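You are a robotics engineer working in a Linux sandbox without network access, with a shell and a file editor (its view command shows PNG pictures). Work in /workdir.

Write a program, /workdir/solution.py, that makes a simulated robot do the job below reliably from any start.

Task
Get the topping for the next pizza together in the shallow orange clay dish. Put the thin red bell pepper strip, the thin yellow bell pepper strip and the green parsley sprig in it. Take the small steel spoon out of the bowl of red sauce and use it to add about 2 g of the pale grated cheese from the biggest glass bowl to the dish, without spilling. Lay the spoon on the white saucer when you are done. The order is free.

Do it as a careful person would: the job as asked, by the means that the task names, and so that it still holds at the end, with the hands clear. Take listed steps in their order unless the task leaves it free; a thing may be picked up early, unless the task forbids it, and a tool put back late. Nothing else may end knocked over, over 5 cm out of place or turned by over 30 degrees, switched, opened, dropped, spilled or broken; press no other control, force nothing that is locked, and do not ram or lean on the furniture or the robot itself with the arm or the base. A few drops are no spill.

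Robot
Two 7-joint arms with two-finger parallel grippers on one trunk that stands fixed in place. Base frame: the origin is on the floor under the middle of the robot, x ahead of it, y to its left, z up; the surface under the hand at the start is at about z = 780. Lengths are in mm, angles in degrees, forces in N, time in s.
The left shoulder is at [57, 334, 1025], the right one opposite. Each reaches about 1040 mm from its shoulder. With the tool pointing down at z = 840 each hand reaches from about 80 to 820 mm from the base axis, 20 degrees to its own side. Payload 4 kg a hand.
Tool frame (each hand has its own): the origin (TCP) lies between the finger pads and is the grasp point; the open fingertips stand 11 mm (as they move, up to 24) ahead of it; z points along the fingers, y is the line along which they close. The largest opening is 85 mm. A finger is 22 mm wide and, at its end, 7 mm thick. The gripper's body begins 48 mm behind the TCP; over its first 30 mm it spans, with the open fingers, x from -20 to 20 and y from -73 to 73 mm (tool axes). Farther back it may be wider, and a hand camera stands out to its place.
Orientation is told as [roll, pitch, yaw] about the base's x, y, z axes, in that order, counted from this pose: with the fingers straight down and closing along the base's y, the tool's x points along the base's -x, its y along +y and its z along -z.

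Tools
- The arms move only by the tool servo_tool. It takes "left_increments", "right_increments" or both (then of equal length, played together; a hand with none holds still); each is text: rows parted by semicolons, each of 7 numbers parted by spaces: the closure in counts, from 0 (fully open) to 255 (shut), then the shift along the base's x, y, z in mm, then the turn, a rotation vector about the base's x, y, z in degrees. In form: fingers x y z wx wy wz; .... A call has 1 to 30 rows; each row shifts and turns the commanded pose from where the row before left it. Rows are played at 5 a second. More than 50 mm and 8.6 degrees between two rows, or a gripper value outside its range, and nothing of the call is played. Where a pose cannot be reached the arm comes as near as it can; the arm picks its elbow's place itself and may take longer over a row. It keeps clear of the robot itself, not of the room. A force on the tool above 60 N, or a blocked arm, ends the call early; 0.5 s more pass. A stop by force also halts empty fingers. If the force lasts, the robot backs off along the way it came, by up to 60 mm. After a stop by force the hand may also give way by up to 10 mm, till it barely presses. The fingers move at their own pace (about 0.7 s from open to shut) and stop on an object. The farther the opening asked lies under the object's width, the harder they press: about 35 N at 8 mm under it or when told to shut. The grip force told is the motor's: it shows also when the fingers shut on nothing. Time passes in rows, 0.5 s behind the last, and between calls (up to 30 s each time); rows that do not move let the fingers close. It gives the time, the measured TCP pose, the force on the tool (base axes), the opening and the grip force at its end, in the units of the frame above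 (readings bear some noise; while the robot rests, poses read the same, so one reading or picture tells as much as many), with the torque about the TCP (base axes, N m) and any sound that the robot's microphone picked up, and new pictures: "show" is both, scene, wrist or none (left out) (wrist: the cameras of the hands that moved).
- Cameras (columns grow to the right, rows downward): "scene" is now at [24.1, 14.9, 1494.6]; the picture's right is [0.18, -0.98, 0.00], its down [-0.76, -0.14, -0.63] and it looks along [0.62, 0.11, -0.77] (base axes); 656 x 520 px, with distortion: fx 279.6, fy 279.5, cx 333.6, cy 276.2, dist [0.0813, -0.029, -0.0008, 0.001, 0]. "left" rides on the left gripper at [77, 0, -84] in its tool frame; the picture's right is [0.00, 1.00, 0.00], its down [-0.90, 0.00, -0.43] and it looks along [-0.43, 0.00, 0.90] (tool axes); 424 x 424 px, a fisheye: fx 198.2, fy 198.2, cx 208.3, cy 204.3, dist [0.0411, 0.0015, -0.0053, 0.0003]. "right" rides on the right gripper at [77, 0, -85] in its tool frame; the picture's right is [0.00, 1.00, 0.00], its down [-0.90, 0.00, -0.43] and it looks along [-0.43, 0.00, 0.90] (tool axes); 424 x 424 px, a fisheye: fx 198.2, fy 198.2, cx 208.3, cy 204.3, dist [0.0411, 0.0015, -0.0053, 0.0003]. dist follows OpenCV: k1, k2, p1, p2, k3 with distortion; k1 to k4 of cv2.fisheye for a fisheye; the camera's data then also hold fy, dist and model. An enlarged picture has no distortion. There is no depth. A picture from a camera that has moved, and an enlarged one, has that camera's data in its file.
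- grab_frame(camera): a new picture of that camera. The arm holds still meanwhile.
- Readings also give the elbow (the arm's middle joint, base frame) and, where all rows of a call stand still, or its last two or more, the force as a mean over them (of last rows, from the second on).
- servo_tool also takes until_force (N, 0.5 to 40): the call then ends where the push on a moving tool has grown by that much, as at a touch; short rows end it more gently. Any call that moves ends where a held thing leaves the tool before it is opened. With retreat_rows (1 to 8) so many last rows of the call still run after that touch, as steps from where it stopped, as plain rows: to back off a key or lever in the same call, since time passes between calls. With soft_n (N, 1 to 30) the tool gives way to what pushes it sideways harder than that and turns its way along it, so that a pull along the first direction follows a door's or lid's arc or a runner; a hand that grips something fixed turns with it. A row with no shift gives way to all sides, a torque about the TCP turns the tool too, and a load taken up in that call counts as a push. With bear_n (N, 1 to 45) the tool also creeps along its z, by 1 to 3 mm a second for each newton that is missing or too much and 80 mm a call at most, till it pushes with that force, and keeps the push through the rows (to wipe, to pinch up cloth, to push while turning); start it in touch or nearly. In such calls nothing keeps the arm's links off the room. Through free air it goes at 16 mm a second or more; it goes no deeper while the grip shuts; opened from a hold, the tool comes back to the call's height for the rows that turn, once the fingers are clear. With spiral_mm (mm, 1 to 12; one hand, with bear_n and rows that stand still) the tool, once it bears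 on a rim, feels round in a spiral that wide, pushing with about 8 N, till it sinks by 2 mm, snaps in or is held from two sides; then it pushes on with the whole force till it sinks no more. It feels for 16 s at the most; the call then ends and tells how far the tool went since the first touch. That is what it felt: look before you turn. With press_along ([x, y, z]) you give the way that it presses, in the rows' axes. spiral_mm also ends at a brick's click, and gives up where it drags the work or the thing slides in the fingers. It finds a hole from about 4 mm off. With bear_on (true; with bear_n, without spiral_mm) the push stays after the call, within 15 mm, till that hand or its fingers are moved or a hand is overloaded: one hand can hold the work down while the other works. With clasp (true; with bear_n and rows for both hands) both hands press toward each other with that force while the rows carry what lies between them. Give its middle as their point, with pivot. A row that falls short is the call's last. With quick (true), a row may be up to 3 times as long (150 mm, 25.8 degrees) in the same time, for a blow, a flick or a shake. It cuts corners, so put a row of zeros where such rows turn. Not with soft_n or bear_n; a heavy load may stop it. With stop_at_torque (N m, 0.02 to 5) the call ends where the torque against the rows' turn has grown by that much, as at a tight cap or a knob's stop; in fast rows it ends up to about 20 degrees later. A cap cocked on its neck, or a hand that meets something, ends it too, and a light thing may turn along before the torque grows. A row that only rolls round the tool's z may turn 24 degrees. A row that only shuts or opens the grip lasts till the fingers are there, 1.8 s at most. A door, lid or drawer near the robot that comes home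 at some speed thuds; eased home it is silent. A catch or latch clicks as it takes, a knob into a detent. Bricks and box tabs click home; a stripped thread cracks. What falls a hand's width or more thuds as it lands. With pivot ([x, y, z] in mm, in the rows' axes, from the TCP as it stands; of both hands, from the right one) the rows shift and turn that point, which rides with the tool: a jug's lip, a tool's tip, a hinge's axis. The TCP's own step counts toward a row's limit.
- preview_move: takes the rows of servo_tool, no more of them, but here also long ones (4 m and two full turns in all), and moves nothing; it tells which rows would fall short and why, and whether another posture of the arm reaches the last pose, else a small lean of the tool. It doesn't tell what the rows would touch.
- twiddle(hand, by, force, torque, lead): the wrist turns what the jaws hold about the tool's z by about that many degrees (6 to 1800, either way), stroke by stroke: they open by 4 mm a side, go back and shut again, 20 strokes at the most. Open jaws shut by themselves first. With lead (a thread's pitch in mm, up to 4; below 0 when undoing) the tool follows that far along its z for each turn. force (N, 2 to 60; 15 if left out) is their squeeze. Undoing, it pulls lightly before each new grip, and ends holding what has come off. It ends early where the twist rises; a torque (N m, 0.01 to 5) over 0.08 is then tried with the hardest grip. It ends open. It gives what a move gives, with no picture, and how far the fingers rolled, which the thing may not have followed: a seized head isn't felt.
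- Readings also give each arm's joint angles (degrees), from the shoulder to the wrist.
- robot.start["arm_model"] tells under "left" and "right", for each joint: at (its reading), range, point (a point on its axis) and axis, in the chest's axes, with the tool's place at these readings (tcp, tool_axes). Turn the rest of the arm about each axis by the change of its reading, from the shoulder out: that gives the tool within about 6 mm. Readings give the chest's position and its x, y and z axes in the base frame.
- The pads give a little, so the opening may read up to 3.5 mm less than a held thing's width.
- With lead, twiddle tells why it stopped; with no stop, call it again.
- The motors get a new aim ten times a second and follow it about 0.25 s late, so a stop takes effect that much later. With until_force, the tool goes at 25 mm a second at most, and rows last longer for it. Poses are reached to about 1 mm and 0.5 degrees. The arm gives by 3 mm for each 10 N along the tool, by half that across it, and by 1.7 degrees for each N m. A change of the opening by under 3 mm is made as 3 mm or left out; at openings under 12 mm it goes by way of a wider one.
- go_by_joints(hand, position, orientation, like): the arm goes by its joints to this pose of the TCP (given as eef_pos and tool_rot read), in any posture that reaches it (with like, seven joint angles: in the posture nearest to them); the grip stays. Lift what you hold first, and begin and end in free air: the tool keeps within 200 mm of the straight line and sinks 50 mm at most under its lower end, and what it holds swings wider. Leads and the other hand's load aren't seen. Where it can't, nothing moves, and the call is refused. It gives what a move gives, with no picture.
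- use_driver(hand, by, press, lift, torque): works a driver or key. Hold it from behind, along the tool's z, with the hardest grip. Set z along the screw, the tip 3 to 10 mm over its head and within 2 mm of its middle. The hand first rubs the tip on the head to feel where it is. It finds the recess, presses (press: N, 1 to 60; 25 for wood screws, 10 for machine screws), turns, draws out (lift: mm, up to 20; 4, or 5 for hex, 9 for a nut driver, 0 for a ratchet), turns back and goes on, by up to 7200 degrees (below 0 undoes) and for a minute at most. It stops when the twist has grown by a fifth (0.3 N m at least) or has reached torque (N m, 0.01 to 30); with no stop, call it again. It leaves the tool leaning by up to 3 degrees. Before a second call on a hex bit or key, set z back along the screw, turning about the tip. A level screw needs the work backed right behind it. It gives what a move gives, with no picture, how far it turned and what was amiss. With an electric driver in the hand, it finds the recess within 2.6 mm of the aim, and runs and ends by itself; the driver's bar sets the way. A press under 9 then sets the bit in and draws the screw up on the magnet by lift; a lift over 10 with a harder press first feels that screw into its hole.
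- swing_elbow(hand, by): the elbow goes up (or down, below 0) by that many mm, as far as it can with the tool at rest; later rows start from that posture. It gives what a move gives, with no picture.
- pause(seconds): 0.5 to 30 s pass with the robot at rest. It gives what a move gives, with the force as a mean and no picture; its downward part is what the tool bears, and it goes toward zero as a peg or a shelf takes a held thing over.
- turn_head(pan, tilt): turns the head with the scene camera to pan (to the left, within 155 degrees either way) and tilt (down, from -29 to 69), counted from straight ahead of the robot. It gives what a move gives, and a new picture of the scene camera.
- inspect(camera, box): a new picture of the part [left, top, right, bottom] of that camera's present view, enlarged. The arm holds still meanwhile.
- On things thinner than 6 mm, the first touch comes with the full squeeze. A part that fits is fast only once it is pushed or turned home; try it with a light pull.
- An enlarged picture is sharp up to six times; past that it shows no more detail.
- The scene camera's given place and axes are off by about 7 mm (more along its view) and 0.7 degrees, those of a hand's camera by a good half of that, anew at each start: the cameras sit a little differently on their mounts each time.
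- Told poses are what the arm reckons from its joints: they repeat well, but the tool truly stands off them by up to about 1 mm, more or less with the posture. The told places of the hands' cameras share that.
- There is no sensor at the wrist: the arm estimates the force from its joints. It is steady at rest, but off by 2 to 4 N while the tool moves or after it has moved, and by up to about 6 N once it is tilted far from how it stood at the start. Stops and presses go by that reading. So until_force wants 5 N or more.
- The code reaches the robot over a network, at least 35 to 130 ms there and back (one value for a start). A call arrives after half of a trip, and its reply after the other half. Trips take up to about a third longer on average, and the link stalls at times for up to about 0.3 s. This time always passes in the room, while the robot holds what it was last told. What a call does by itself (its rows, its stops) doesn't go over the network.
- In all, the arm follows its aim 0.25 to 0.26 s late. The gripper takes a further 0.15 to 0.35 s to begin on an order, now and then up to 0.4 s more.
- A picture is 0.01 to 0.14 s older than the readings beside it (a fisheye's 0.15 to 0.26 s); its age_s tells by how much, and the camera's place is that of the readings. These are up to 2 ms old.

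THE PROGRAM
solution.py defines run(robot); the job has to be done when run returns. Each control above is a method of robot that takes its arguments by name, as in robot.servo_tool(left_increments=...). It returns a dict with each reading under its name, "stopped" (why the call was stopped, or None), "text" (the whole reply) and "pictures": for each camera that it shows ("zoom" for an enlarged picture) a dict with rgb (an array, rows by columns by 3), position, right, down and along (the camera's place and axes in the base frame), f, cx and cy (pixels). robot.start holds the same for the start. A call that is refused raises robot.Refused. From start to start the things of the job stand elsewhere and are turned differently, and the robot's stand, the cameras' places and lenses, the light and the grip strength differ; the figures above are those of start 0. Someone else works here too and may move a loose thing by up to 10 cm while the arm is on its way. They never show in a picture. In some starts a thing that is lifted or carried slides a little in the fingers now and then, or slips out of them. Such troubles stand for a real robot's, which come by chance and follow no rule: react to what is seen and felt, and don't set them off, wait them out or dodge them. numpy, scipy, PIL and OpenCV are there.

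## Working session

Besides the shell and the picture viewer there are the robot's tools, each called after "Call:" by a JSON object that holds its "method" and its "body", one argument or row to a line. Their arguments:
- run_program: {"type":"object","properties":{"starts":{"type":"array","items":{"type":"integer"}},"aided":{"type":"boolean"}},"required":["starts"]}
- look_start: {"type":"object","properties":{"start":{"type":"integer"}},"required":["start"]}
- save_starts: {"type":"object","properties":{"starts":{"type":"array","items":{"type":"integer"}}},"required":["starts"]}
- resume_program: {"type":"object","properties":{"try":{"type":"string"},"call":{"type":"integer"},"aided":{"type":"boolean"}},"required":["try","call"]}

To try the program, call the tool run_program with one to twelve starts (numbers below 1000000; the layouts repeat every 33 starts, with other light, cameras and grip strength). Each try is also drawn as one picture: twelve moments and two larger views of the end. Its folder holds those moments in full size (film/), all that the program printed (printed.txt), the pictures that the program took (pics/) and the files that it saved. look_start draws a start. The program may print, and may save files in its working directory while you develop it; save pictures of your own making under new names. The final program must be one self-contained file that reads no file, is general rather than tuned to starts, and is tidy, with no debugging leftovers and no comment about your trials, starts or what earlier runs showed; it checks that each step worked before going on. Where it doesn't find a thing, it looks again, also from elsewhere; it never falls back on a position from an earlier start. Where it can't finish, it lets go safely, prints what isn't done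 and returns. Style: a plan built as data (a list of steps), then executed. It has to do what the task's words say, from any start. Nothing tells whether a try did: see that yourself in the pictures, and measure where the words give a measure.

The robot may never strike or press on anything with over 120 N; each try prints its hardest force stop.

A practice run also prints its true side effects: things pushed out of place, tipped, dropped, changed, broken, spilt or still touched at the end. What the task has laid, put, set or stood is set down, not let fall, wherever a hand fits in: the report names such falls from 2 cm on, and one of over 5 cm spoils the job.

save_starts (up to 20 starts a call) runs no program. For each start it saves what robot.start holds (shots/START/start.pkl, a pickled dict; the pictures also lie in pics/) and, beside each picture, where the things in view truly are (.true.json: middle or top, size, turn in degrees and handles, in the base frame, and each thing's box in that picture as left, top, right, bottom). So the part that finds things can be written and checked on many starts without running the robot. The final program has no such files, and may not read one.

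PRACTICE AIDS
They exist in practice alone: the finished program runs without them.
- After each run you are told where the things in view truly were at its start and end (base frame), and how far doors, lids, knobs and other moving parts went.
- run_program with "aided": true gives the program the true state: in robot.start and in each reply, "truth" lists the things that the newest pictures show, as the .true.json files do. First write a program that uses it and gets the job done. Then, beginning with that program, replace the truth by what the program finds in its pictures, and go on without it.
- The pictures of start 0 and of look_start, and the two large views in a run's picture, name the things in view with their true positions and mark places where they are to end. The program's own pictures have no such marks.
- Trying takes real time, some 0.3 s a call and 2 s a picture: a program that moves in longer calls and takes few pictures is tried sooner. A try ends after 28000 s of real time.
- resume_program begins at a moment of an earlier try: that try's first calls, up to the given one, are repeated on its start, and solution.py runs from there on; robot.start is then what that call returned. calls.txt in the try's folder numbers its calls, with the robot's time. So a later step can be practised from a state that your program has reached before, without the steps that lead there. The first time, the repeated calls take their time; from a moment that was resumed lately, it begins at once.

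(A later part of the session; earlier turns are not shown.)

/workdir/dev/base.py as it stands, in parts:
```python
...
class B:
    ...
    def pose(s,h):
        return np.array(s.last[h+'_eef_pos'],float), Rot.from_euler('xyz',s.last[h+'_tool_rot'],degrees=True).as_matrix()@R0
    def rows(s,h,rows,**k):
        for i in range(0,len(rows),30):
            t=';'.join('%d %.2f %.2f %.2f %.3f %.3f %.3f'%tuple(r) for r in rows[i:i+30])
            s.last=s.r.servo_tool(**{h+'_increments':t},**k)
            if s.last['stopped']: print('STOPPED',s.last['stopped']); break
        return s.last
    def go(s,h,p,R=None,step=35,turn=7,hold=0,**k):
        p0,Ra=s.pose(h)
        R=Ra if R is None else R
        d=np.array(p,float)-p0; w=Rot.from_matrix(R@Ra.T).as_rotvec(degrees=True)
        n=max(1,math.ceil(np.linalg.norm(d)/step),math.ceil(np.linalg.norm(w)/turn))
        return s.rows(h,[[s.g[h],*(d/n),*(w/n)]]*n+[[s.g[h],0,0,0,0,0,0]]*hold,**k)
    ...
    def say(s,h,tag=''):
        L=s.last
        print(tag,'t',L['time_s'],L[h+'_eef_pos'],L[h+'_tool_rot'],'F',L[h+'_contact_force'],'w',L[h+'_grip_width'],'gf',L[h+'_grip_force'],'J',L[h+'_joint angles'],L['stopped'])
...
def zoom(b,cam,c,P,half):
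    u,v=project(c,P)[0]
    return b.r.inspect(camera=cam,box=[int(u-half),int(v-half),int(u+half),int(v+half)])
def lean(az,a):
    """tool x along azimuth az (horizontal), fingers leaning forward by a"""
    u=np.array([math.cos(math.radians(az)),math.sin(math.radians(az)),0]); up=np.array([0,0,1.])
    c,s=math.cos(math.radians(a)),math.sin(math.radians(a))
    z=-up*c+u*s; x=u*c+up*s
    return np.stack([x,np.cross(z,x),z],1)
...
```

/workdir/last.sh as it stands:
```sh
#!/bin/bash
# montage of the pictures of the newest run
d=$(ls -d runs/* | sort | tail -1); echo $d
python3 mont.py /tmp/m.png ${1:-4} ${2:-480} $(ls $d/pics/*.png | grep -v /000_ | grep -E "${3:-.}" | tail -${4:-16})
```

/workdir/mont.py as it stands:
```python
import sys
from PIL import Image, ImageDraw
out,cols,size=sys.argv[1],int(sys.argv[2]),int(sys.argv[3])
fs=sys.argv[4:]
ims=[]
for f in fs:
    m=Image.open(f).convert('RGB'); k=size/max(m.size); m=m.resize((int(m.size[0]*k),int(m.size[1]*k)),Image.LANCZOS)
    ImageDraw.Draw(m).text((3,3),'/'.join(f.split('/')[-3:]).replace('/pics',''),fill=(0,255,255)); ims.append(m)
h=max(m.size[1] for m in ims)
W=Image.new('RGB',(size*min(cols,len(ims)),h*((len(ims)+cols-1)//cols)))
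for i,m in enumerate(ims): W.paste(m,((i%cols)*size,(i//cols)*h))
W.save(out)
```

View /tmp/m.png

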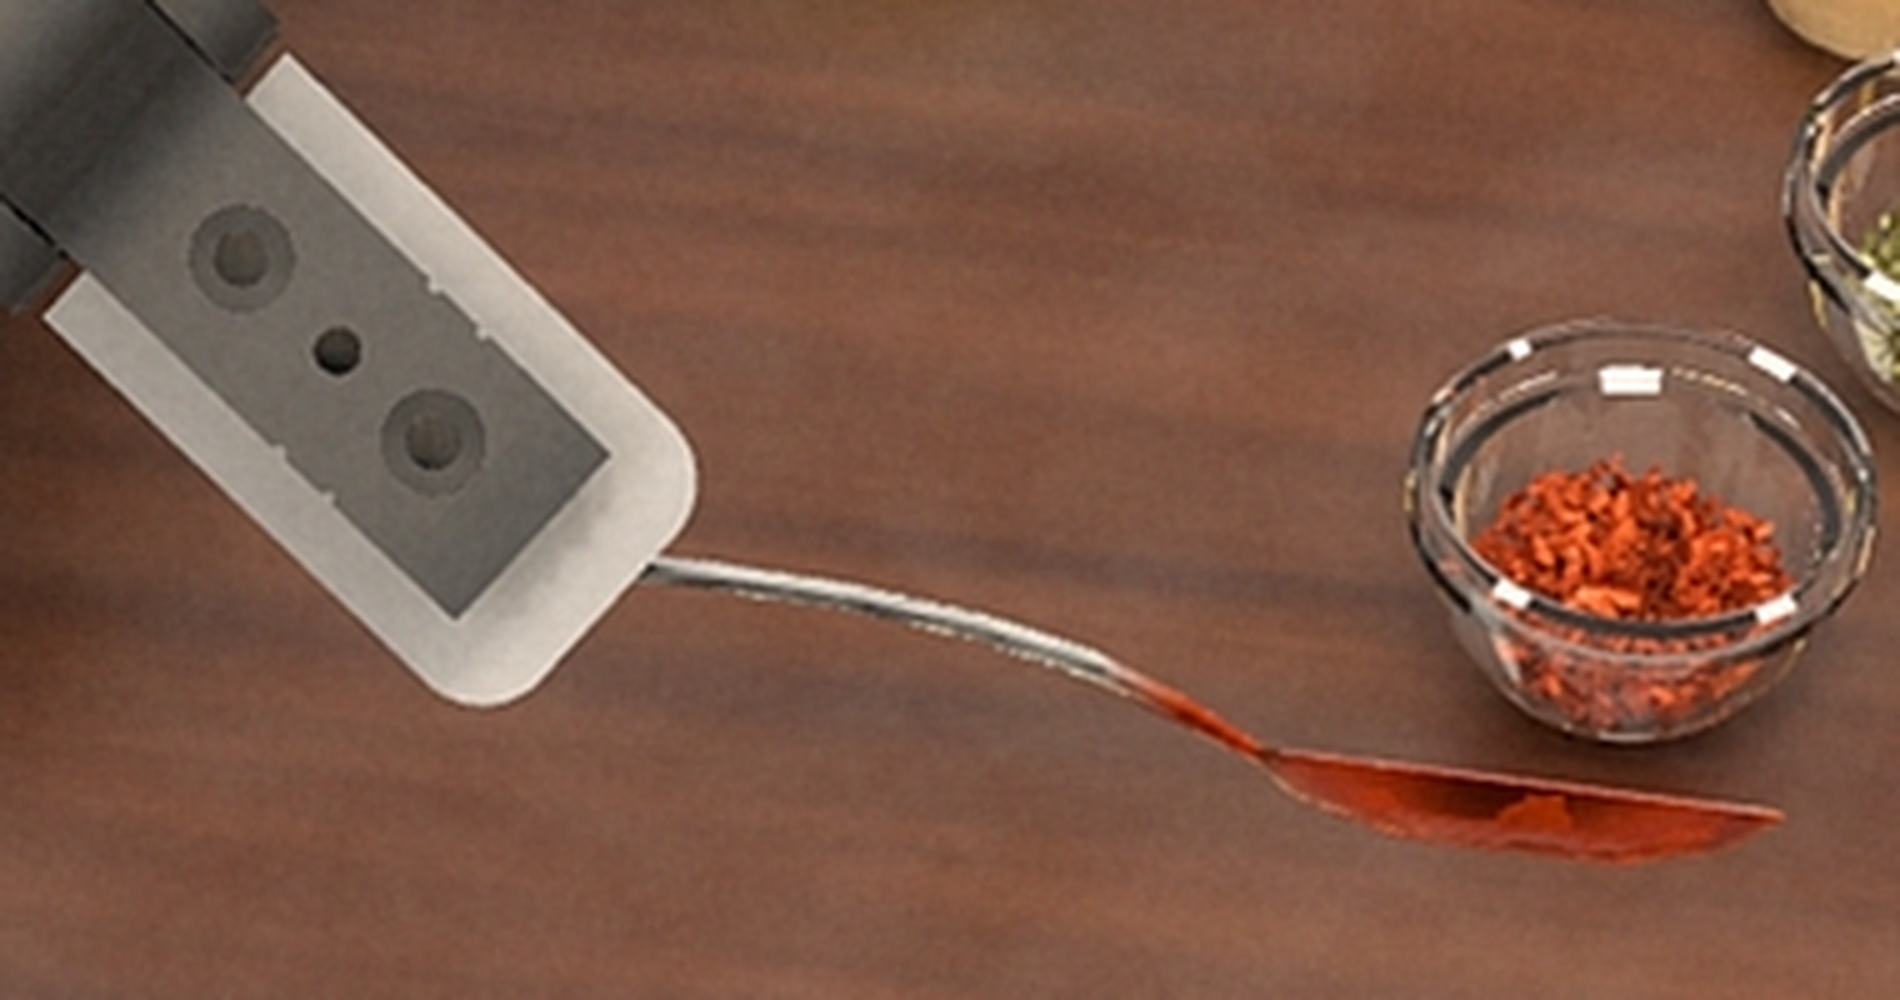

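```bash
cd /workdir; cat >> dev/base.py <<'E'
C_TOOL=np.array([31.5,0,72.7])
def spoon_pose(c,az,h,z,t):
    R=lean(az,54-t); u=lean(az,0)[:,0]
    return np.array([c[0],c[1],0])+u*h+[0,0,z]-R@C_TOOL,R
def path(b,h,poses,step=6,turn=3,**k):
    p0,Ra=b.pose(h); rows=[]
    for p,R in poses:
        d=np.array(p,float)-p0; w=Rot.from_matrix(R@Ra.T).as_rotvec(degrees=True)
        n=max(1,math.ceil(np.linalg.norm(d)/step),math.ceil(np.linalg.norm(w)/turn))
        rows+=[[b.g[h],*(d/n),*(w/n)]]*n; p0,Ra=p,R
    return b.rows(h,rows,**k)
def spoonzoom(b): return b.r.inspect(camera='left',box=[168,140,248,220])
E
cat > dev/e4.py <<'E'
def run(robot):
    b=B(robot); b.g['left']=255
    p,R=b.pose('left'); az=-54; c=[511,73]; d=[590,-140]
    b.go('left',p+[0,0,40],R)
    b.go('left',*spoon_pose(c,az,-18,880,50)); b.say('left')
    for w in [(-15,815,50),(-8,806,42),(5,803,32),(18,804,24),(24,810,16),(25,820,8),(25,835,0),(20,870,0)]:
        r=path(b,'left',[spoon_pose(c,az,*w)]); b.say('left',w); spoonzoom(b)
    print(r['text']); r=robot.grab_frame(camera='left'); print(r['truth'])
    path(b,'left',[spoon_pose(d,az,0,870,0)],step=12); spoonzoom(b)
    path(b,'left',[spoon_pose(d,az,0,815,0)],step=12)
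    for t in (20,40,55,70):
        r=path(b,'left',[spoon_pose(d,az,0,815,t)]); b.say('left',t); spoonzoom(b)
    r=path(b,'left',[spoon_pose(d,az,-50,850,30)],step=20,turn=7,show='both'); print(r['truth'])
    zoom(b,'left',r['pictures']['left'],[590,-140,785],50)
E
cat dev/base.py dev/e4.py > solution.py
```

```text
(no output)
```

Call:
{"method": "resume_program", "body": {
  "try": "004_start0",
  "call": 14,
  "aided": true
}}

```text
start 0: the program ran to its end; ended at 56 s after 32 calls; force stops 0; side effects: sauce spoon is still touched; picture: runs/006_start0/film.png
truly, at the start (base frame, mm): bell pepper strip middle [384.0, 206.0, 782.0], turned -28.0 degrees; clay dish middle [590.0, -140.0, 793.0], turned -90.0 degrees; bell pepper strip middle [486.0, -59.0, 782.0], turned 100.0 degrees; parsley sprig middle [398.0, -5.0, 784.0], turned -61.0 degrees; small spoon middle [518.0, -324.0, 806.0], turned 126.0 degrees; grated cheese bowl middle [511.0, 73.0, 807.0], turned -55.0 degrees; saucer top [506.0, 334.0, 784.0], turned 150.0 degrees; pizza sauce bowl middle [530.0, -340.0, 799.0], turned 90.0 degrees; diced tomato bowl middle [721.0, -228.0, 799.0], turned -90.0 degrees; sweetcorn bowl middle [705.0, -306.0, 799.0], turned -90.0 degrees; saucer middle [506.0, 334.0, 788.0], turned 150.0 degrees; olive bowl middle [828.0, -255.0, 803.0], turned -90.0 degrees; pizza seasoning bowl middle [830.0, -85.0, 795.0], turned -90.0 degrees; chilli flake bowl middle [773.0, 18.0, 795.0], turned -90.0 degrees; bread slice middle [776.0, -476.0, 813.0]
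truly, at the end (base frame, mm): bell pepper strip middle [384.0, 206.0, 782.0], turned -28.0 degrees; clay dish middle [590.0, -140.0, 793.0], turned -90.0 degrees; bell pepper strip middle [486.0, -59.0, 782.0], turned 100.0 degrees; parsley sprig middle [398.0, -5.0, 784.0], turned -61.0 degrees; small spoon middle [547.0, -80.0, 865.0], turned 127.0 degrees; grated cheese bowl middle [511.0, 73.0, 807.0], turned -55.0 degrees; saucer top [506.0, 334.0, 784.0], turned 150.0 degrees; chilli flake bowl middle [773.0, 18.0, 795.0], turned -90.0 degrees; diced tomato bowl middle [721.0, -228.0, 799.0], turned -90.0 degrees; pizza sauce bowl middle [530.0, -340.0, 799.0], turned 90.0 degrees; pizza seasoning bowl middle [830.0, -85.0, 795.0], turned -90.0 degrees; sweetcorn bowl middle [705.0, -306.0, 799.0], turned -90.0 degrees; oregano bowl middle [835.0, -23.0, 795.0], turned -90.0 degrees; olive bowl middle [828.0, -255.0, 803.0], turned -90.0 degrees; saucer middle [506.0, 334.0, 788.0], turned 150.0 degrees; bread slice middle [776.0, -476.0, 813.0]
8, 1.6, 1.5] w 6.4 gf 34.1 J [39.5, 61.7, -6.0, 33.3, 5.5, 85.9, 10.9] None
70 t 52.9 [575.6, -120.2, 890.2] [0.0, -5.7, 125.8] F [0.8, 0.9, 1.7] w 6.4 gf 34.1 J [41.6, 75.4, -0.8, 2.3, 2.1, 107.9, 12.9] None
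[{'name': 'bell pepper strip', 'centre': [384.0, 206.0, 782.0], 'size': [32.0, 6.0, 5.0], 'yaw': -28.0, 'tilt': 0, 'foot_top_z': [780.0, 785.0]}, {'name': 'clay dish', 'centre': [590.0, -140.0, 793.0], 'size': [168.0, 164.0, 26.0], 'yaw': -90.0, 'tilt': 0, 'foot_top_z': [780.0, 806.0]}, {'name': 'bell pepper strip', 'centre': [486.0, -59.0, 782.0], 'size': [23.0, 6.0, 5.0], 'yaw': 100.0, 'tilt': 0, 'foot_top_z': [780.0, 785.0]}, {'name': 'parsley sprig', 'centre': [398.0, -5.0, 784.0], 'size': [16.0, 18.0, 8.0], 'yaw': -61.0, 'tilt': 0, 'foot_top_z': [780.0, 788.0]}, {'name': 'small spoon', 'centre': [547.0, -80.0, 865.0], 'size': [96.0, 24.0, 12.0], 'yaw': 127.0, 'tilt': 30, 'foot_top_z': [836.0, 895.0]}, {'name': 'grated cheese bowl', 'centre': [511.0, 73.0, 807.0], 'size': [111.0, 108.0, 53.0], 'yaw': -55.0, 'tilt': 0, 'foot_top_z': [780.0, 833.0]}, {'name': 'saucer', 'top': [506.0, 334.0, 784.0], 'size': [69.0, 69.0], 'yaw': 150.0}, {'name': 'chilli flake bowl', 'centre': [773.0, 18.0, 795.0], 'size': [57.0, 56.0, 30.0], 'yaw': -90.0, 'tilt': 0, 'foot_top_z': [780.0, 810.0]}, {'name': 'diced tomato bowl', 'centre': [721.0, -228.0, 799.0], 'size': [78.0, 77.0, 38.0], 'yaw': -90.0, 'tilt': 0, 'foot_top_z': [780.0, 818.0]}, {'name': 'pizza sauce bowl', 'centre': [530.0, -340.0, 799.0], 'size': [86.0, 84.0, 38.0], 'yaw': 90.0, 'tilt': 0, 'foot_top_z': [780.0, 818.0]}, {'name': 'pizza seasoning bowl', 'centre': [830.0, -85.0, 795.0], 'size': [57.0, 56.0, 30.0], 'yaw': -90.0, 'tilt': 0, 'foot_top_z': [780.0, 810.0]}, {'name': 'sweetcorn bowl', 'centre': [705.0, -306.0, 799.0], 'size': [78.0, 77.0, 38.0], 'yaw': -90.0, 'tilt': 0, 'foot_top_z': [780.0, 818.0]}, {'name': 'oregano bowl', 'centre': [835.0, -23.0, 795.0], 'size': [57.0, 56.0, 30.0], 'yaw': -90.0, 'tilt': 0, 'foot_top_z':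 [780.0, 810.0]}, {'name': 'olive bowl', 'centre': [828.0, -255.0, 803.0], 'size': [68.0, 66.0, 46.0], 'yaw': -90.0, 'tilt': 0, 'foot_top_z': [780.0, 826.0]}, {'name': 'saucer', 'centre': [506.0, 334.0, 788.0], 'size': [140.0, 136.0, 17.0], 'yaw': 150.0, 'tilt': 0, 'foot_top_z': [780.0, 797.0]}, {'name': 'bread slice', 'centre': [776.0, -476.0, 813.0], 'corners': [[853.0, -501.0, 813.0], [810.0, -402.0, 815.0], [701.0, -453.0, 814.0], [742.0, -548.0, 812.0]], 'top_z': 821.0}]
```

```bash
cd /workdir; ./last.sh 5 390 . 20; cut -c1-260 $(ls -d runs/* | tail -1)/printed.txt
```

```text
runs/006_start0
 t 26.2 [479.1, 117.7, 950.8] [0.0, 3.9, 125.7] F [0.5, 1.0, 0.8] w 6.4 gf 33.7 J [0.4, 29.6, -38.1, 92.7, 18.8, 60.7, 11.3] None
(-15, 815, 50) t 29.0 [480.4, 114.1, 883.9] [0.1, 4.0, 126.2] F [-0.8, -0.1, 1.0] w 6.4 gf 33.8 J [3.2, 34.6, -34.5, 98.1, 22.5, 50.6, 7.6] None
(-8, 806, 42) t 30.3 [479.1, 116.3, 870.8] [0.0, 11.9, 125.7] F [1.6, 0.6, 1.9] w 6.4 gf 34.4 J [-2.1, 32.7, -36.1, 107.1, 22.7, 36.5, 9.4] None
(5, 803, 32) t 31.8 [480.6, 114.7, 859.5] [0.1, 22.3, 126.2] F [-1.9, 2.3, 2.5] w 6.4 gf 33.7 J [-8.3, 32.3, -37.5, 116.8, 23.3, 18.5, 11.4] None
(18, 804, 24) t 33.1 [484.6, 109.6, 849.8] [-0.1, 29.8, 126.3] F [-0.5, 1.3, 2.2] w 6.4 gf 34.3 J [-10.4, 33.9, -36.3, 122.7, 25.1, 4.5, 12.4] None
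(24, 810, 16) t 34.4 [484.0, 110.3, 849.0] [0.0, 37.8, 125.9] F [0.9, -0.1, 1.4] w 6.4 gf 34.4 J [-15.3, 36.4, -37.0, 128.7, 27.6, -9.1, 15.3] None
(25, 820, 8) t 35.7 [482.7, 112.8, 847.7] [0.0, 46.2, 125.8] F [0.2, -0.2, 0.8] w 6.4 gf 34.1 J [-19.0, 40.9, -35.4, 134.4, 30.8, -24.2, 19.4] None
(25, 835, 0) t 37.0 [479.4, 114.8, 852.2] [0.2, 53.9, 126.0] F [0.0, 0.0, 0.7] w 6.4 gf 33.8 J [-22.6, 46.1, -34.4, 138.5, 34.6, -36.6, 23.7] None
(20, 870, 0) t 38.9 [478.1, 120.2, 886.9] [0.2, 53.9, 126.0] F [1.1, 0.7, 0.9] w 6.4 gf 34.0 J [-28.2, 40.4, -40.5, 138.0, 38.0, -30.1, 17.4] None
time_s: 38.9
left_eef_pos: [478.1, 120.2, 886.9]
left_tool_rot: [0.2, 53.9, 126.0]
left_contact_force: [1.1, 0.7, 0.9]
left_ft_torque: [0.1, 0.21, 0.21]
left_grip_width: 6.4
left_grip_force: 34.0
left_joint angles: [-28.2, 40.4, -40.5, 138.0, 38.0, -30.1, 17.4]
left_elbow: [294.1, 464.0, 1348.0]
right_eef_pos: [420.2, -519.4, 1050.6]
right_tool_rot: [0.0, -0.1, 0.0]
right_contact_force: [-0.5, 0.1, -0.4]
right_ft_torque: [0.03, -0.18, 0.19]
right_grip_width: 85.2
right_grip_force: 0.1
right_joint angles: [-75.9, 40.7, -90.0, 88.1, 40.8, 91.4, 167.1]
right_elbow: [115.1, -594.0, 1348.1]
left joints allow a turn about the tool's z of: [190.0, -320.0]
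chest position: [-0.0, 0.0, 1024.9]
chest axes: [[1.0, 0.0, 0.0], [0.0, 1.0, 0.0], [0.0, 0.0, 1.0]]
head pan, tilt: [10.5, 50.7]
[{'name': 'bell pepper strip', 'centre': [384.0, 206.0, 782.0], 'size': [32.0, 6.0, 5.0], 'yaw': -28.0, 'tilt': 0, 'foot_top_z': [780.0, 785.0]}, {'name': 'clay dish', 'centre': [590.0, -140.0, 793.0], 'size': [168.0, 164.0, 26.0], 'yaw': -90.0, 'tilt': 0, 'fo
20 t 47.2 [551.1, -86.8, 858.6] [-0.1, 33.9, 125.9] F [1.7, 0.1, 0.8] w 6.4 gf 34.3 J [24.3, 41.2, -17.2, 98.0, 2.0, 9.8, 18.0] None
40 t 49.3 [561.6, -100.5, 877.2] [0.1, 13.8, 125.9] F [-0.3, 1.6, -0.6] w 6.4 gf 34.3 J [34.3, 47.2, -9.1, 68.6, 4.1, 51.3, 12.2] None
55 t 51.3 [572.1, -115.7, 889.1] [0.0, -0.8, 126.3] F [-0.8, 1.6, 1.5] w 6.4 gf 34.1 J [39.5, 61.7, -6.0, 33.3, 5.5, 85.9, 10.9] None
70 t 52.9 [575.6, -120.2, 890.2] [0.0, -5.7, 125.8] F [0.8, 0.9, 1.7] w 6.4 gf 34.1 J [41.6, 75.4, -0.8, 2.3, 2.1, 107.9, 12.9] None
[{'name': 'bell pepper strip', 'centre': [384.0, 206.0, 782.0], 'size': [32.0, 6.0, 5.0], 'yaw': -28.0, 'tilt': 0, 'foot_top_z': [780.0, 785.0]}, {'name': 'clay dish', 'centre': [590.0, -140.0, 793.0], 'size': [168.0, 164.0, 26.0], 'yaw': -90.0, 'tilt': 0, 'fo
```

View /tmp/m.png

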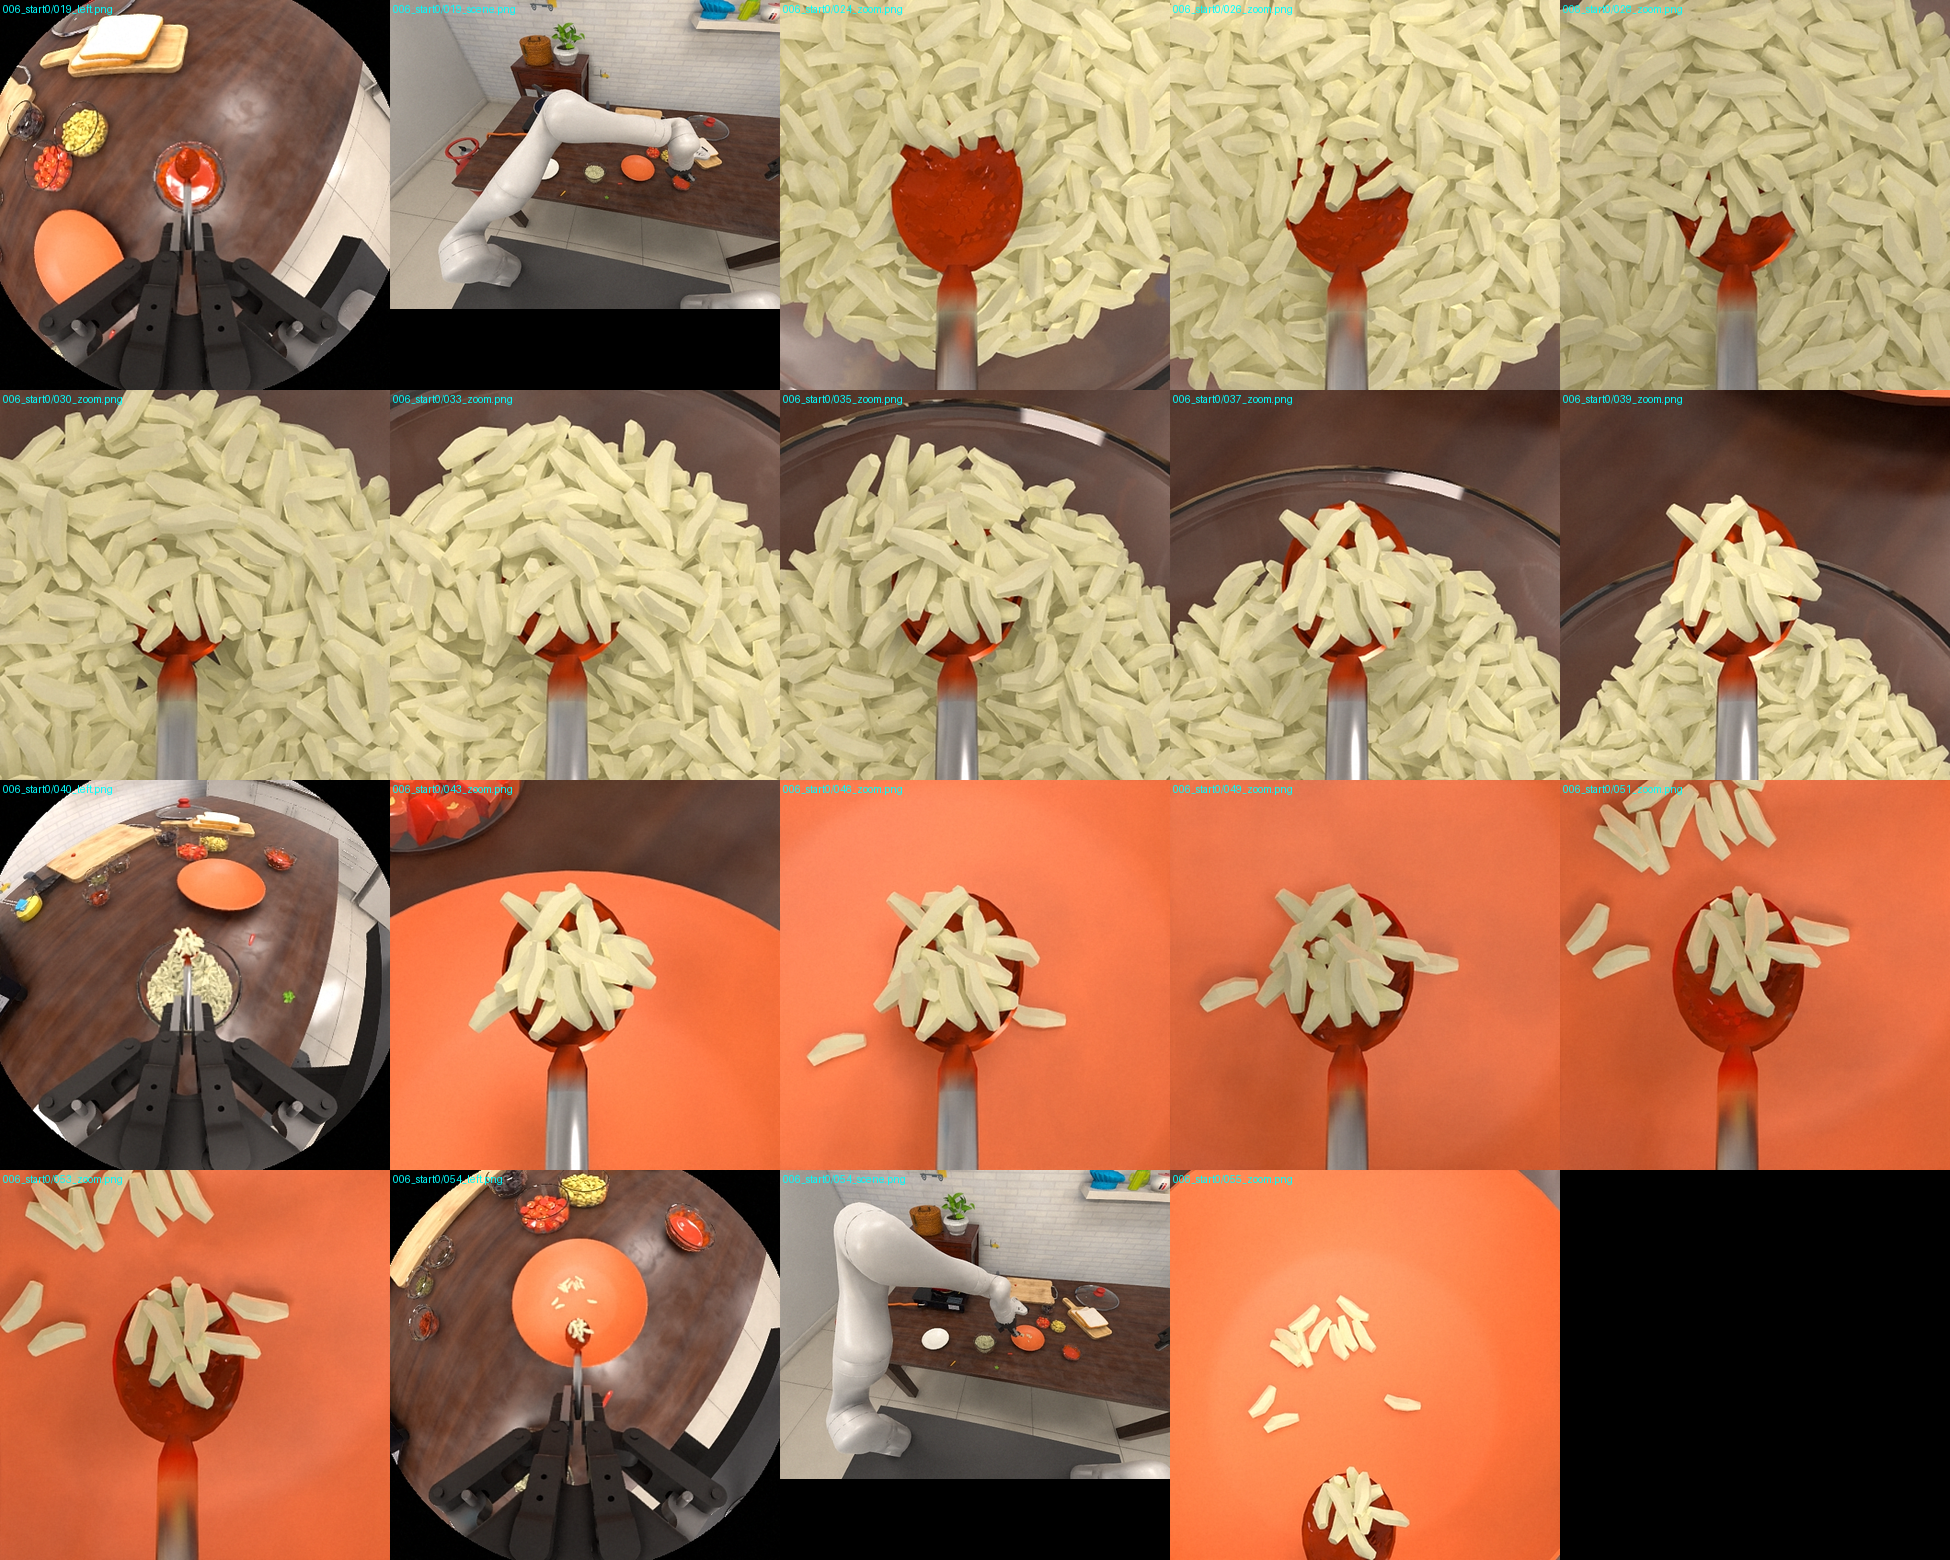

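```bash
cd /workdir; cat runs/006_start0/calls.txt | tail -34 | tr '\n' ';'; cat > dev/e5.py <<'E'
def run(robot):
    b=B(robot); b.g['left']=255
    az=-54; d=[440,-130]
    d=[640,130]
    path(b,'left',[spoon_pose(d,az,0,870,0)],step=12); spoonzoom(b)
    path(b,'left',[spoon_pose(d,az,0,810,0)],step=12)
    for k,t in enumerate((40,55,70,85)):
        r=path(b,'left',[spoon_pose(d,az,-8*k,810,t)]); b.say('left',t); spoonzoom(b)
    r=path(b,'left',[spoon_pose(d,az,-50,820,30)],step=20,turn=7,show='both')
    zoom(b,'left',r['pictures']['left'],[635,135,782],40)
    r=path(b,'left',[spoon_pose(d,az,-30,800,20)],step=20,turn=7,show='wrist')
    zoom(b,'left',r['pictures']['left'],[635,135,782],40)
E
cat dev/base.py dev/e5.py > solution.py
```

```text
13 20.4 s servo_tool;14 22.0 s servo_tool;15 23.1 s servo_tool;16 26.2 s servo_tool;17 29.0 s servo_tool;18 29.1 s inspect;19 30.3 s servo_tool;20 30.4 s inspect;21 31.8 s servo_tool;22 31.9 s inspect;23 33.1 s servo_tool;24 33.2 s inspect;25 34.4 s servo_tool;26 34.5 s inspect;27 35.7 s servo_tool;28 35.8 s inspect;29 37.0 s servo_tool;30 37.1 s inspect;31 38.9 s servo_tool;32 39.0 s inspect;33 39.1 s grab_frame;34 43.5 s servo_tool;35 43.6 s inspect;36 45.2 s servo_tool;37 47.2 s servo_tool;38 47.3 s inspect;39 49.3 s servo_tool;40 49.5 s inspect;41 51.3 s servo_tool;42 51.4 s inspect;43 52.9 s servo_tool;44 53.0 s inspect;45 55.5 s servo_tool;46 55.7 s inspect;
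```

Call:
{"method": "resume_program", "body": {
  "try": "006_start0",
  "call": 31
}}

```text
start 0: the program ran to its end; ended at 58 s after 15 calls; force stops 0; side effects: sauce spoon is still touched; something was spilt; picture: runs/007_start0/film.png
truly, at the start (base frame, mm): bell pepper strip middle [384.0, 206.0, 782.0], turned -28.0 degrees; clay dish middle [590.0, -140.0, 793.0], turned -90.0 degrees; bell pepper strip middle [486.0, -59.0, 782.0], turned 100.0 degrees; parsley sprig middle [398.0, -5.0, 784.0], turned -61.0 degrees; small spoon middle [518.0, -324.0, 806.0], turned 126.0 degrees; grated cheese bowl middle [511.0, 73.0, 807.0], turned -55.0 degrees; saucer top [506.0, 334.0, 784.0], turned 150.0 degrees; pizza sauce bowl middle [530.0, -340.0, 799.0], turned 90.0 degrees; diced tomato bowl middle [721.0, -228.0, 799.0], turned -90.0 degrees; sweetcorn bowl middle [705.0, -306.0, 799.0], turned -90.0 degrees; saucer middle [506.0, 334.0, 788.0], turned 150.0 degrees; olive bowl middle [828.0, -255.0, 803.0], turned -90.0 degrees; pizza seasoning bowl middle [830.0, -85.0, 795.0], turned -90.0 degrees; chilli flake bowl middle [773.0, 18.0, 795.0], turned -90.0 degrees; bread slice middle [776.0, -476.0, 813.0]
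truly, at the end (base frame, mm): bell pepper strip middle [384.0, 206.0, 782.0], turned -28.0 degrees; clay dish middle [590.0, -140.0, 793.0], turned -90.0 degrees; bell pepper strip middle [486.0, -59.0, 782.0], turned 100.0 degrees; parsley sprig middle [398.0, -5.0, 784.0], turned -61.0 degrees; small spoon middle [608.0, 175.0, 810.0], turned 126.0 degrees; grated cheese bowl middle [511.0, 73.0, 807.0], turned -55.0 degrees; saucer top [506.0, 334.0, 784.0], turned 150.0 degrees; saucer middle [506.0, 334.0, 788.0], turned 150.0 degrees; chilli flake bowl middle [773.0, 18.0, 795.0], turned -90.0 degrees; pan support middle [853.0, 366.0, 883.0], turned -90.0 degrees; pizza sauce bowl middle [530.0, -340.0, 799.0], turned 90.0 degrees; gas stove middle [873.0, 382.0, 833.0], turned -90.0 degrees; oregano bowl middle [835.0, -23.0, 795.0], turned -90.0 degrees; melted butter bowl middle [937.0, 136.0, 802.0], turned -90.0 degrees; frying pan middle [914.0, 426.0, 929.0], turned 46.0 degrees; basting brush middle [966.0, 166.0, 831.0], turned 44.0 degrees
40 t 47.7 [611.3, 169.7, 873.0] [0.1, 14.0, 126.0] F [0.4, 1.1, -0.7] w 6.4 gf 34.4 J [-20.0, 53.6, -60.5, 85.6, 46.5, 55.6, 7.1] None
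55 t 49.6 [617.3, 160.7, 882.8] [-0.4, -0.9, 126.0] F [0.7, 0.2, -1.3] w 6.4 gf 34.4 J [-6.1, 56.3, -54.5, 67.7, 44.7, 77.2, 9.2] None
70 t 51.5 [624.3, 151.6, 888.8] [0.3, -16.0, 126.0] F [0.2, 1.6, -1.1] w 6.4 gf 34.4 J [8.3, 64.2, -47.5, 42.8, 45.8, 100.1, 15.6] None
85 t 53.5 [630.4, 143.3, 889.5] [-0.1, -26.7, 126.0] F [-0.5, -0.1, -0.4] w 6.4 gf 34.3 J [23.5, 74.1, -12.8, 12.0, 26.2, 117.4, 31.8] None
```

```bash
cd /workdir; ./last.sh 4 480 . 12
```

```text
runs/007_start0
```

View /tmp/m.png

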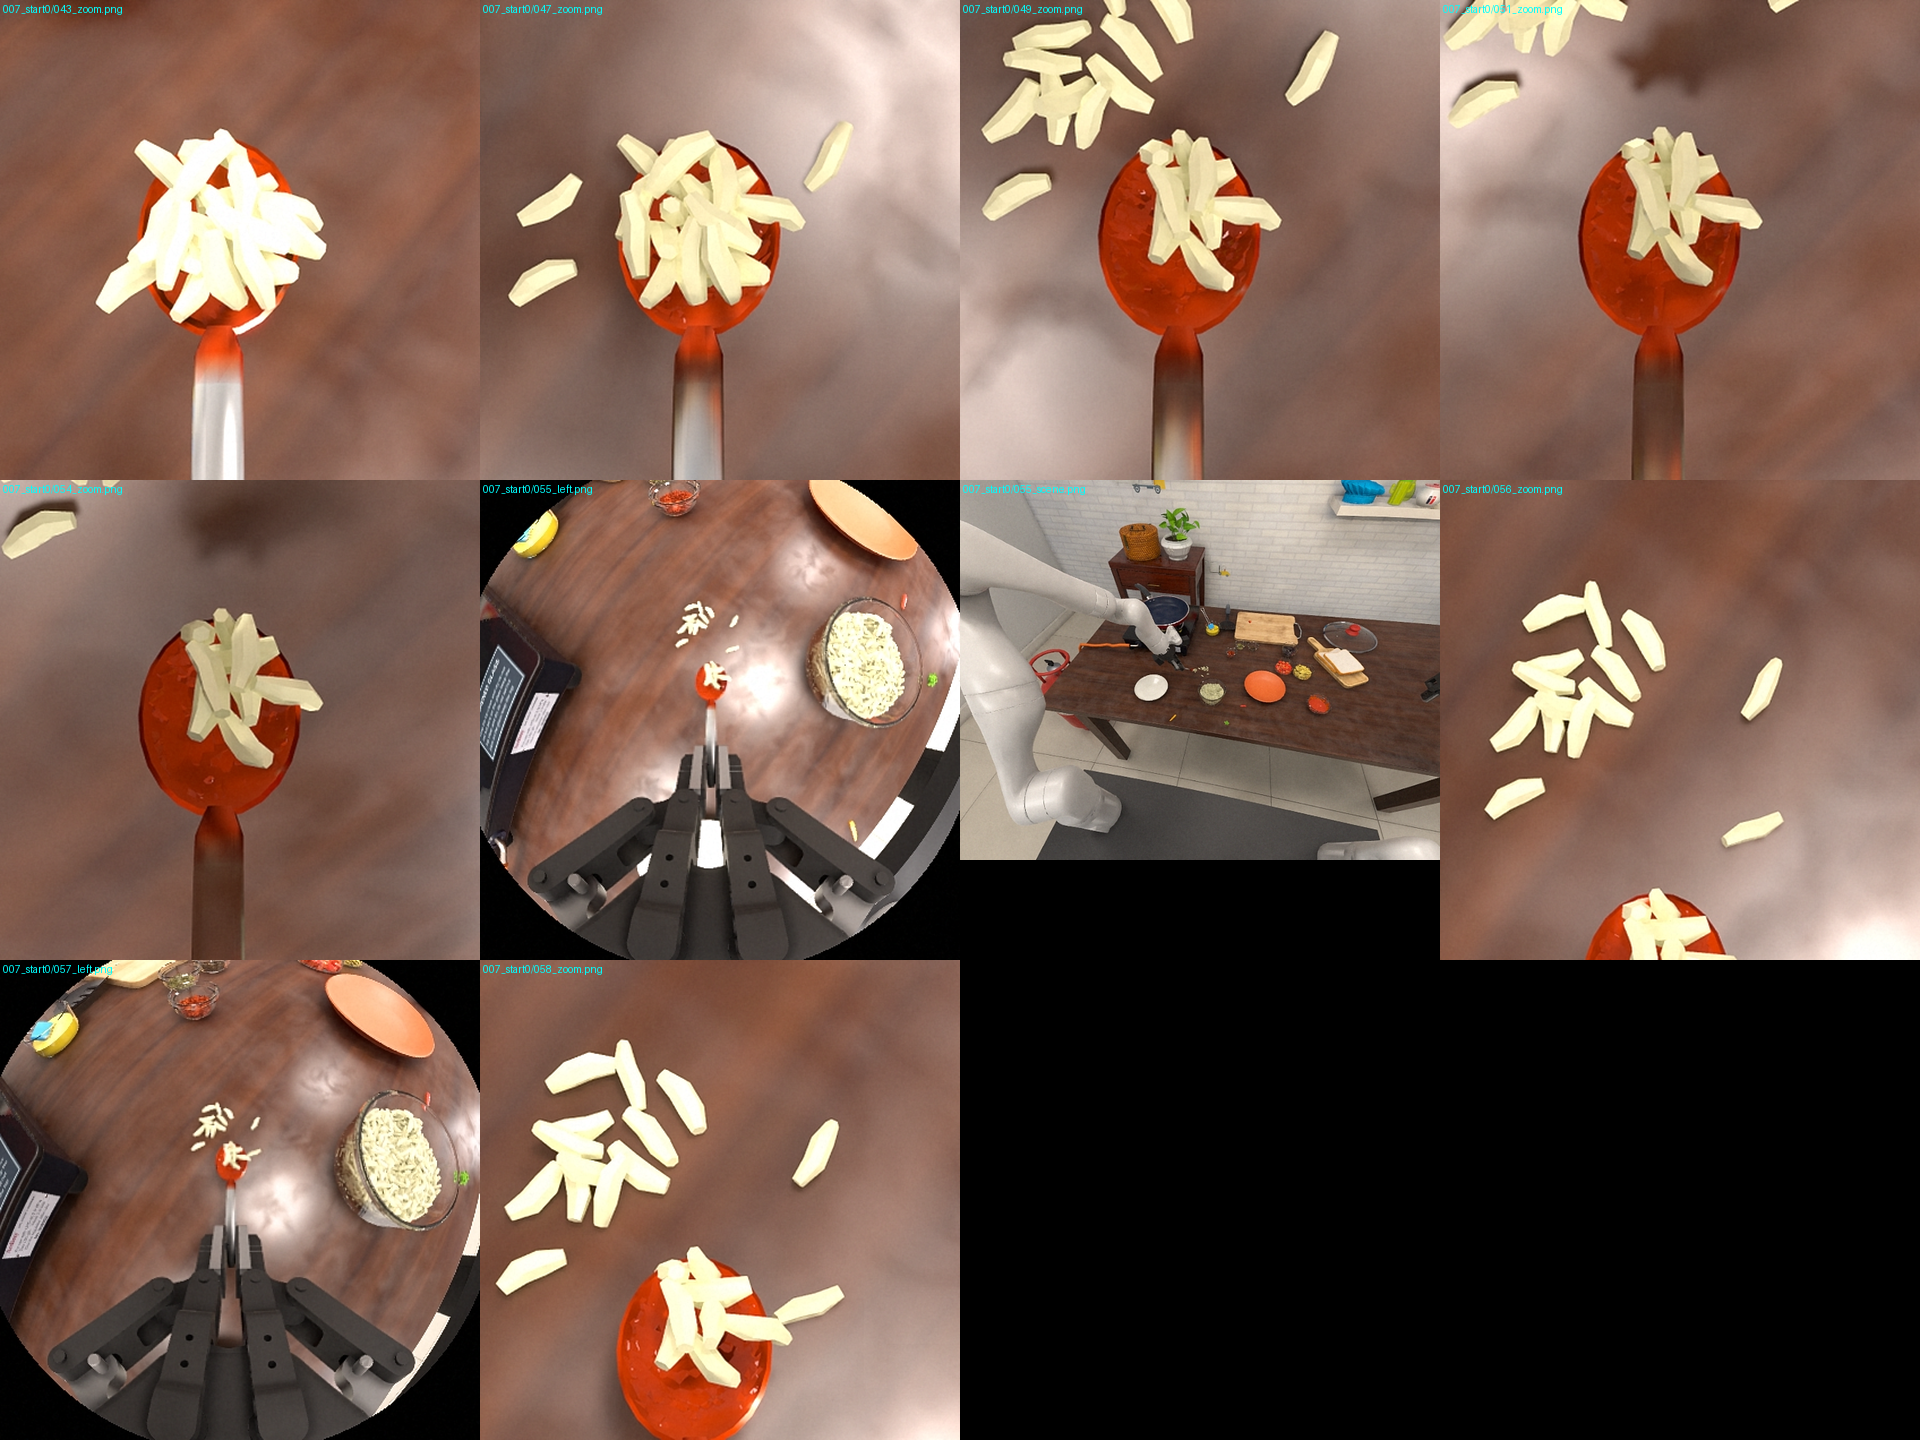

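```bash
cd /workdir; cat runs/007_start0/calls.txt | tail -15 | tr '\n' ';'; cat > dev/e6.py <<'E'
def run(robot):
    b=B(robot); b.g['left']=255
    az=-54; d=[640,130]
    path(b,'left',[spoon_pose(d,az,-20,840,60)],step=20,turn=7); spoonzoom(b)
    u=lean(az,0)[:,0]
    for amp in (3,6,12,20):
        rows=[]
        for i in range(3): rows+=[[255,0,0,-amp,0,0,0],[255,0,0,amp,0,0,0]]
        b.rows('left',rows); spoonzoom(b)
    F=[]
    for i in range(240):
        r=robot.pause(seconds=0.5); F.append(r['right_contact_force']+r['right_ft_torque']+r['left_contact_force'])
    F=np.array(F)
    print(F.std(0).round(3))
    for k in range(6): print(F[k*40:k*40+40].mean(0).round(4))
    print(r['text'])
E
cat dev/base.py dev/e6.py > solution.py
```

```text
32 42.1 s servo_tool;33 42.2 s inspect;34 44.3 s servo_tool;35 47.7 s servo_tool;36 47.8 s inspect;37 49.6 s servo_tool;38 49.7 s inspect;39 51.5 s servo_tool;40 51.6 s inspect;41 53.5 s servo_tool;42 53.6 s inspect;43 56.1 s servo_tool;44 56.3 s inspect;45 57.5 s servo_tool;46 57.6 s inspect;
```

Call:
{"method": "resume_program", "body": {
  "try": "007_start0",
  "call": 43
}}

```text
start 0: the program ran to its end; ended at 331 s after 250 calls; force stops 0; side effects: sauce spoon is still touched; something was spilt; picture: runs/008_start0/film.png
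truly, at the start (base frame, mm): bell pepper strip middle [384.0, 206.0, 782.0], turned -28.0 degrees; clay dish middle [590.0, -140.0, 793.0], turned -90.0 degrees; bell pepper strip middle [486.0, -59.0, 782.0], turned 100.0 degrees; parsley sprig middle [398.0, -5.0, 784.0], turned -61.0 degrees; small spoon middle [518.0, -324.0, 806.0], turned 126.0 degrees; grated cheese bowl middle [511.0, 73.0, 807.0], turned -55.0 degrees; saucer top [506.0, 334.0, 784.0], turned 150.0 degrees; pizza sauce bowl middle [530.0, -340.0, 799.0], turned 90.0 degrees; diced tomato bowl middle [721.0, -228.0, 799.0], turned -90.0 degrees; sweetcorn bowl middle [705.0, -306.0, 799.0], turned -90.0 degrees; saucer middle [506.0, 334.0, 788.0], turned 150.0 degrees; olive bowl middle [828.0, -255.0, 803.0], turned -90.0 degrees; pizza seasoning bowl middle [830.0, -85.0, 795.0], turned -90.0 degrees; chilli flake bowl middle [773.0, 18.0, 795.0], turned -90.0 degrees; bread slice middle [776.0, -476.0, 813.0]
truly, at the end (base frame, mm): bell pepper strip middle [384.0, 206.0, 782.0], turned -28.0 degrees; clay dish middle [590.0, -140.0, 793.0], turned -90.0 degrees; bell pepper strip middle [486.0, -59.0, 782.0], turned 100.0 degrees; parsley sprig middle [398.0, -5.0, 784.0], turned -61.0 degrees; small spoon middle [620.0, 157.0, 864.0], turned 126.0 degrees; grated cheese bowl middle [511.0, 73.0, 807.0], turned -55.0 degrees; saucer top [506.0, 334.0, 784.0], turned 150.0 degrees; saucer middle [506.0, 334.0, 788.0], turned 150.0 degrees; chilli flake bowl middle [773.0, 18.0, 795.0], turned -90.0 degrees; pan support middle [853.0, 366.0, 883.0], turned -90.0 degrees; oregano bowl middle [835.0, -23.0, 795.0], turned -90.0 degrees; pizza sauce bowl middle [530.0, -340.0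, 799.0], turned 90.0 degrees; melted butter bowl middle [937.0, 136.0, 802.0], turned -90.0 degrees; basting brush middle [966.0, 166.0, 831.0], turned 44.0 degrees; pizza seasoning bowl middle [830.0, -85.0, 795.0], turned -90.0 degrees; gas stove middle [873.0, 382.0, 833.0], turned -90.0 degrees
[0.132 0.123 0.119 0.019 0.02  0.006 0.123 0.103 0.075]
[-0.2225 -0.615  -0.8775  0.0448 -0.0682  0.0068  1.29    0.89    0.155 ]
[-0.2775 -0.6325 -0.96    0.0463 -0.0775  0.004   1.27    0.8625  0.19  ]
[-0.305  -0.5725 -0.9575  0.043  -0.086   0.008   1.1775  0.8275  0.195 ]
[-0.255  -0.58   -0.9075  0.0415 -0.0835  0.0045  1.0425  0.88    0.21  ]
[-0.1975 -0.54   -0.87    0.0335 -0.0815  0.0108  1.1025  0.9525  0.13  ]
[-0.3475 -0.435  -0.945   0.014  -0.1028  0.0103  1.28    1.0575  0.225 ]
time_s: 331.0
left_eef_pos: [614.5, 165.3, 914.9]
left_tool_rot: [0.4, -6.1, 126.2]
left_contact_force: [1.5, 1.2, 0.4]
left_mean force: [1.41, 1.14, 0.24]
left_ft_torque: [-0.19, 0.25, 0.08]
left_grip_width: 6.4
left_grip_force: 33.6
left_joint angles: [9.1, 48.3, -20.7, 59.9, 18.3, 79.9, 25.7]
left_elbow: [369.8, 286.1, 1306.2]
right_eef_pos: [420.2, -519.5, 1050.6]
right_tool_rot: [-0.1, -0.1, 0.0]
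right_contact_force: [-0.5, -0.4, -1.0]
right_mean force: [-0.42, -0.3, -1.0]
right_ft_torque: [0.01, -0.13, 0.0]
right_grip_width: 85.2
right_grip_force: 0.1
right_joint angles: [-75.9, 40.7, -90.0, 88.1, 40.8, 91.4, 167.1]
right_elbow: [113.9, -594.0, 1348.0]
chest position: [-0.0, 0.0, 1024.9]
chest axes: [[1.0, 0.0, 0.0], [0.0, 1.0, 0.0], [0.0, 0.0, 1.0]]
head pan, tilt: [10.5, 50.7]
```

```bash
cd /workdir; ./last.sh 5 390 zoom 5
```

```text
runs/008_start0
```

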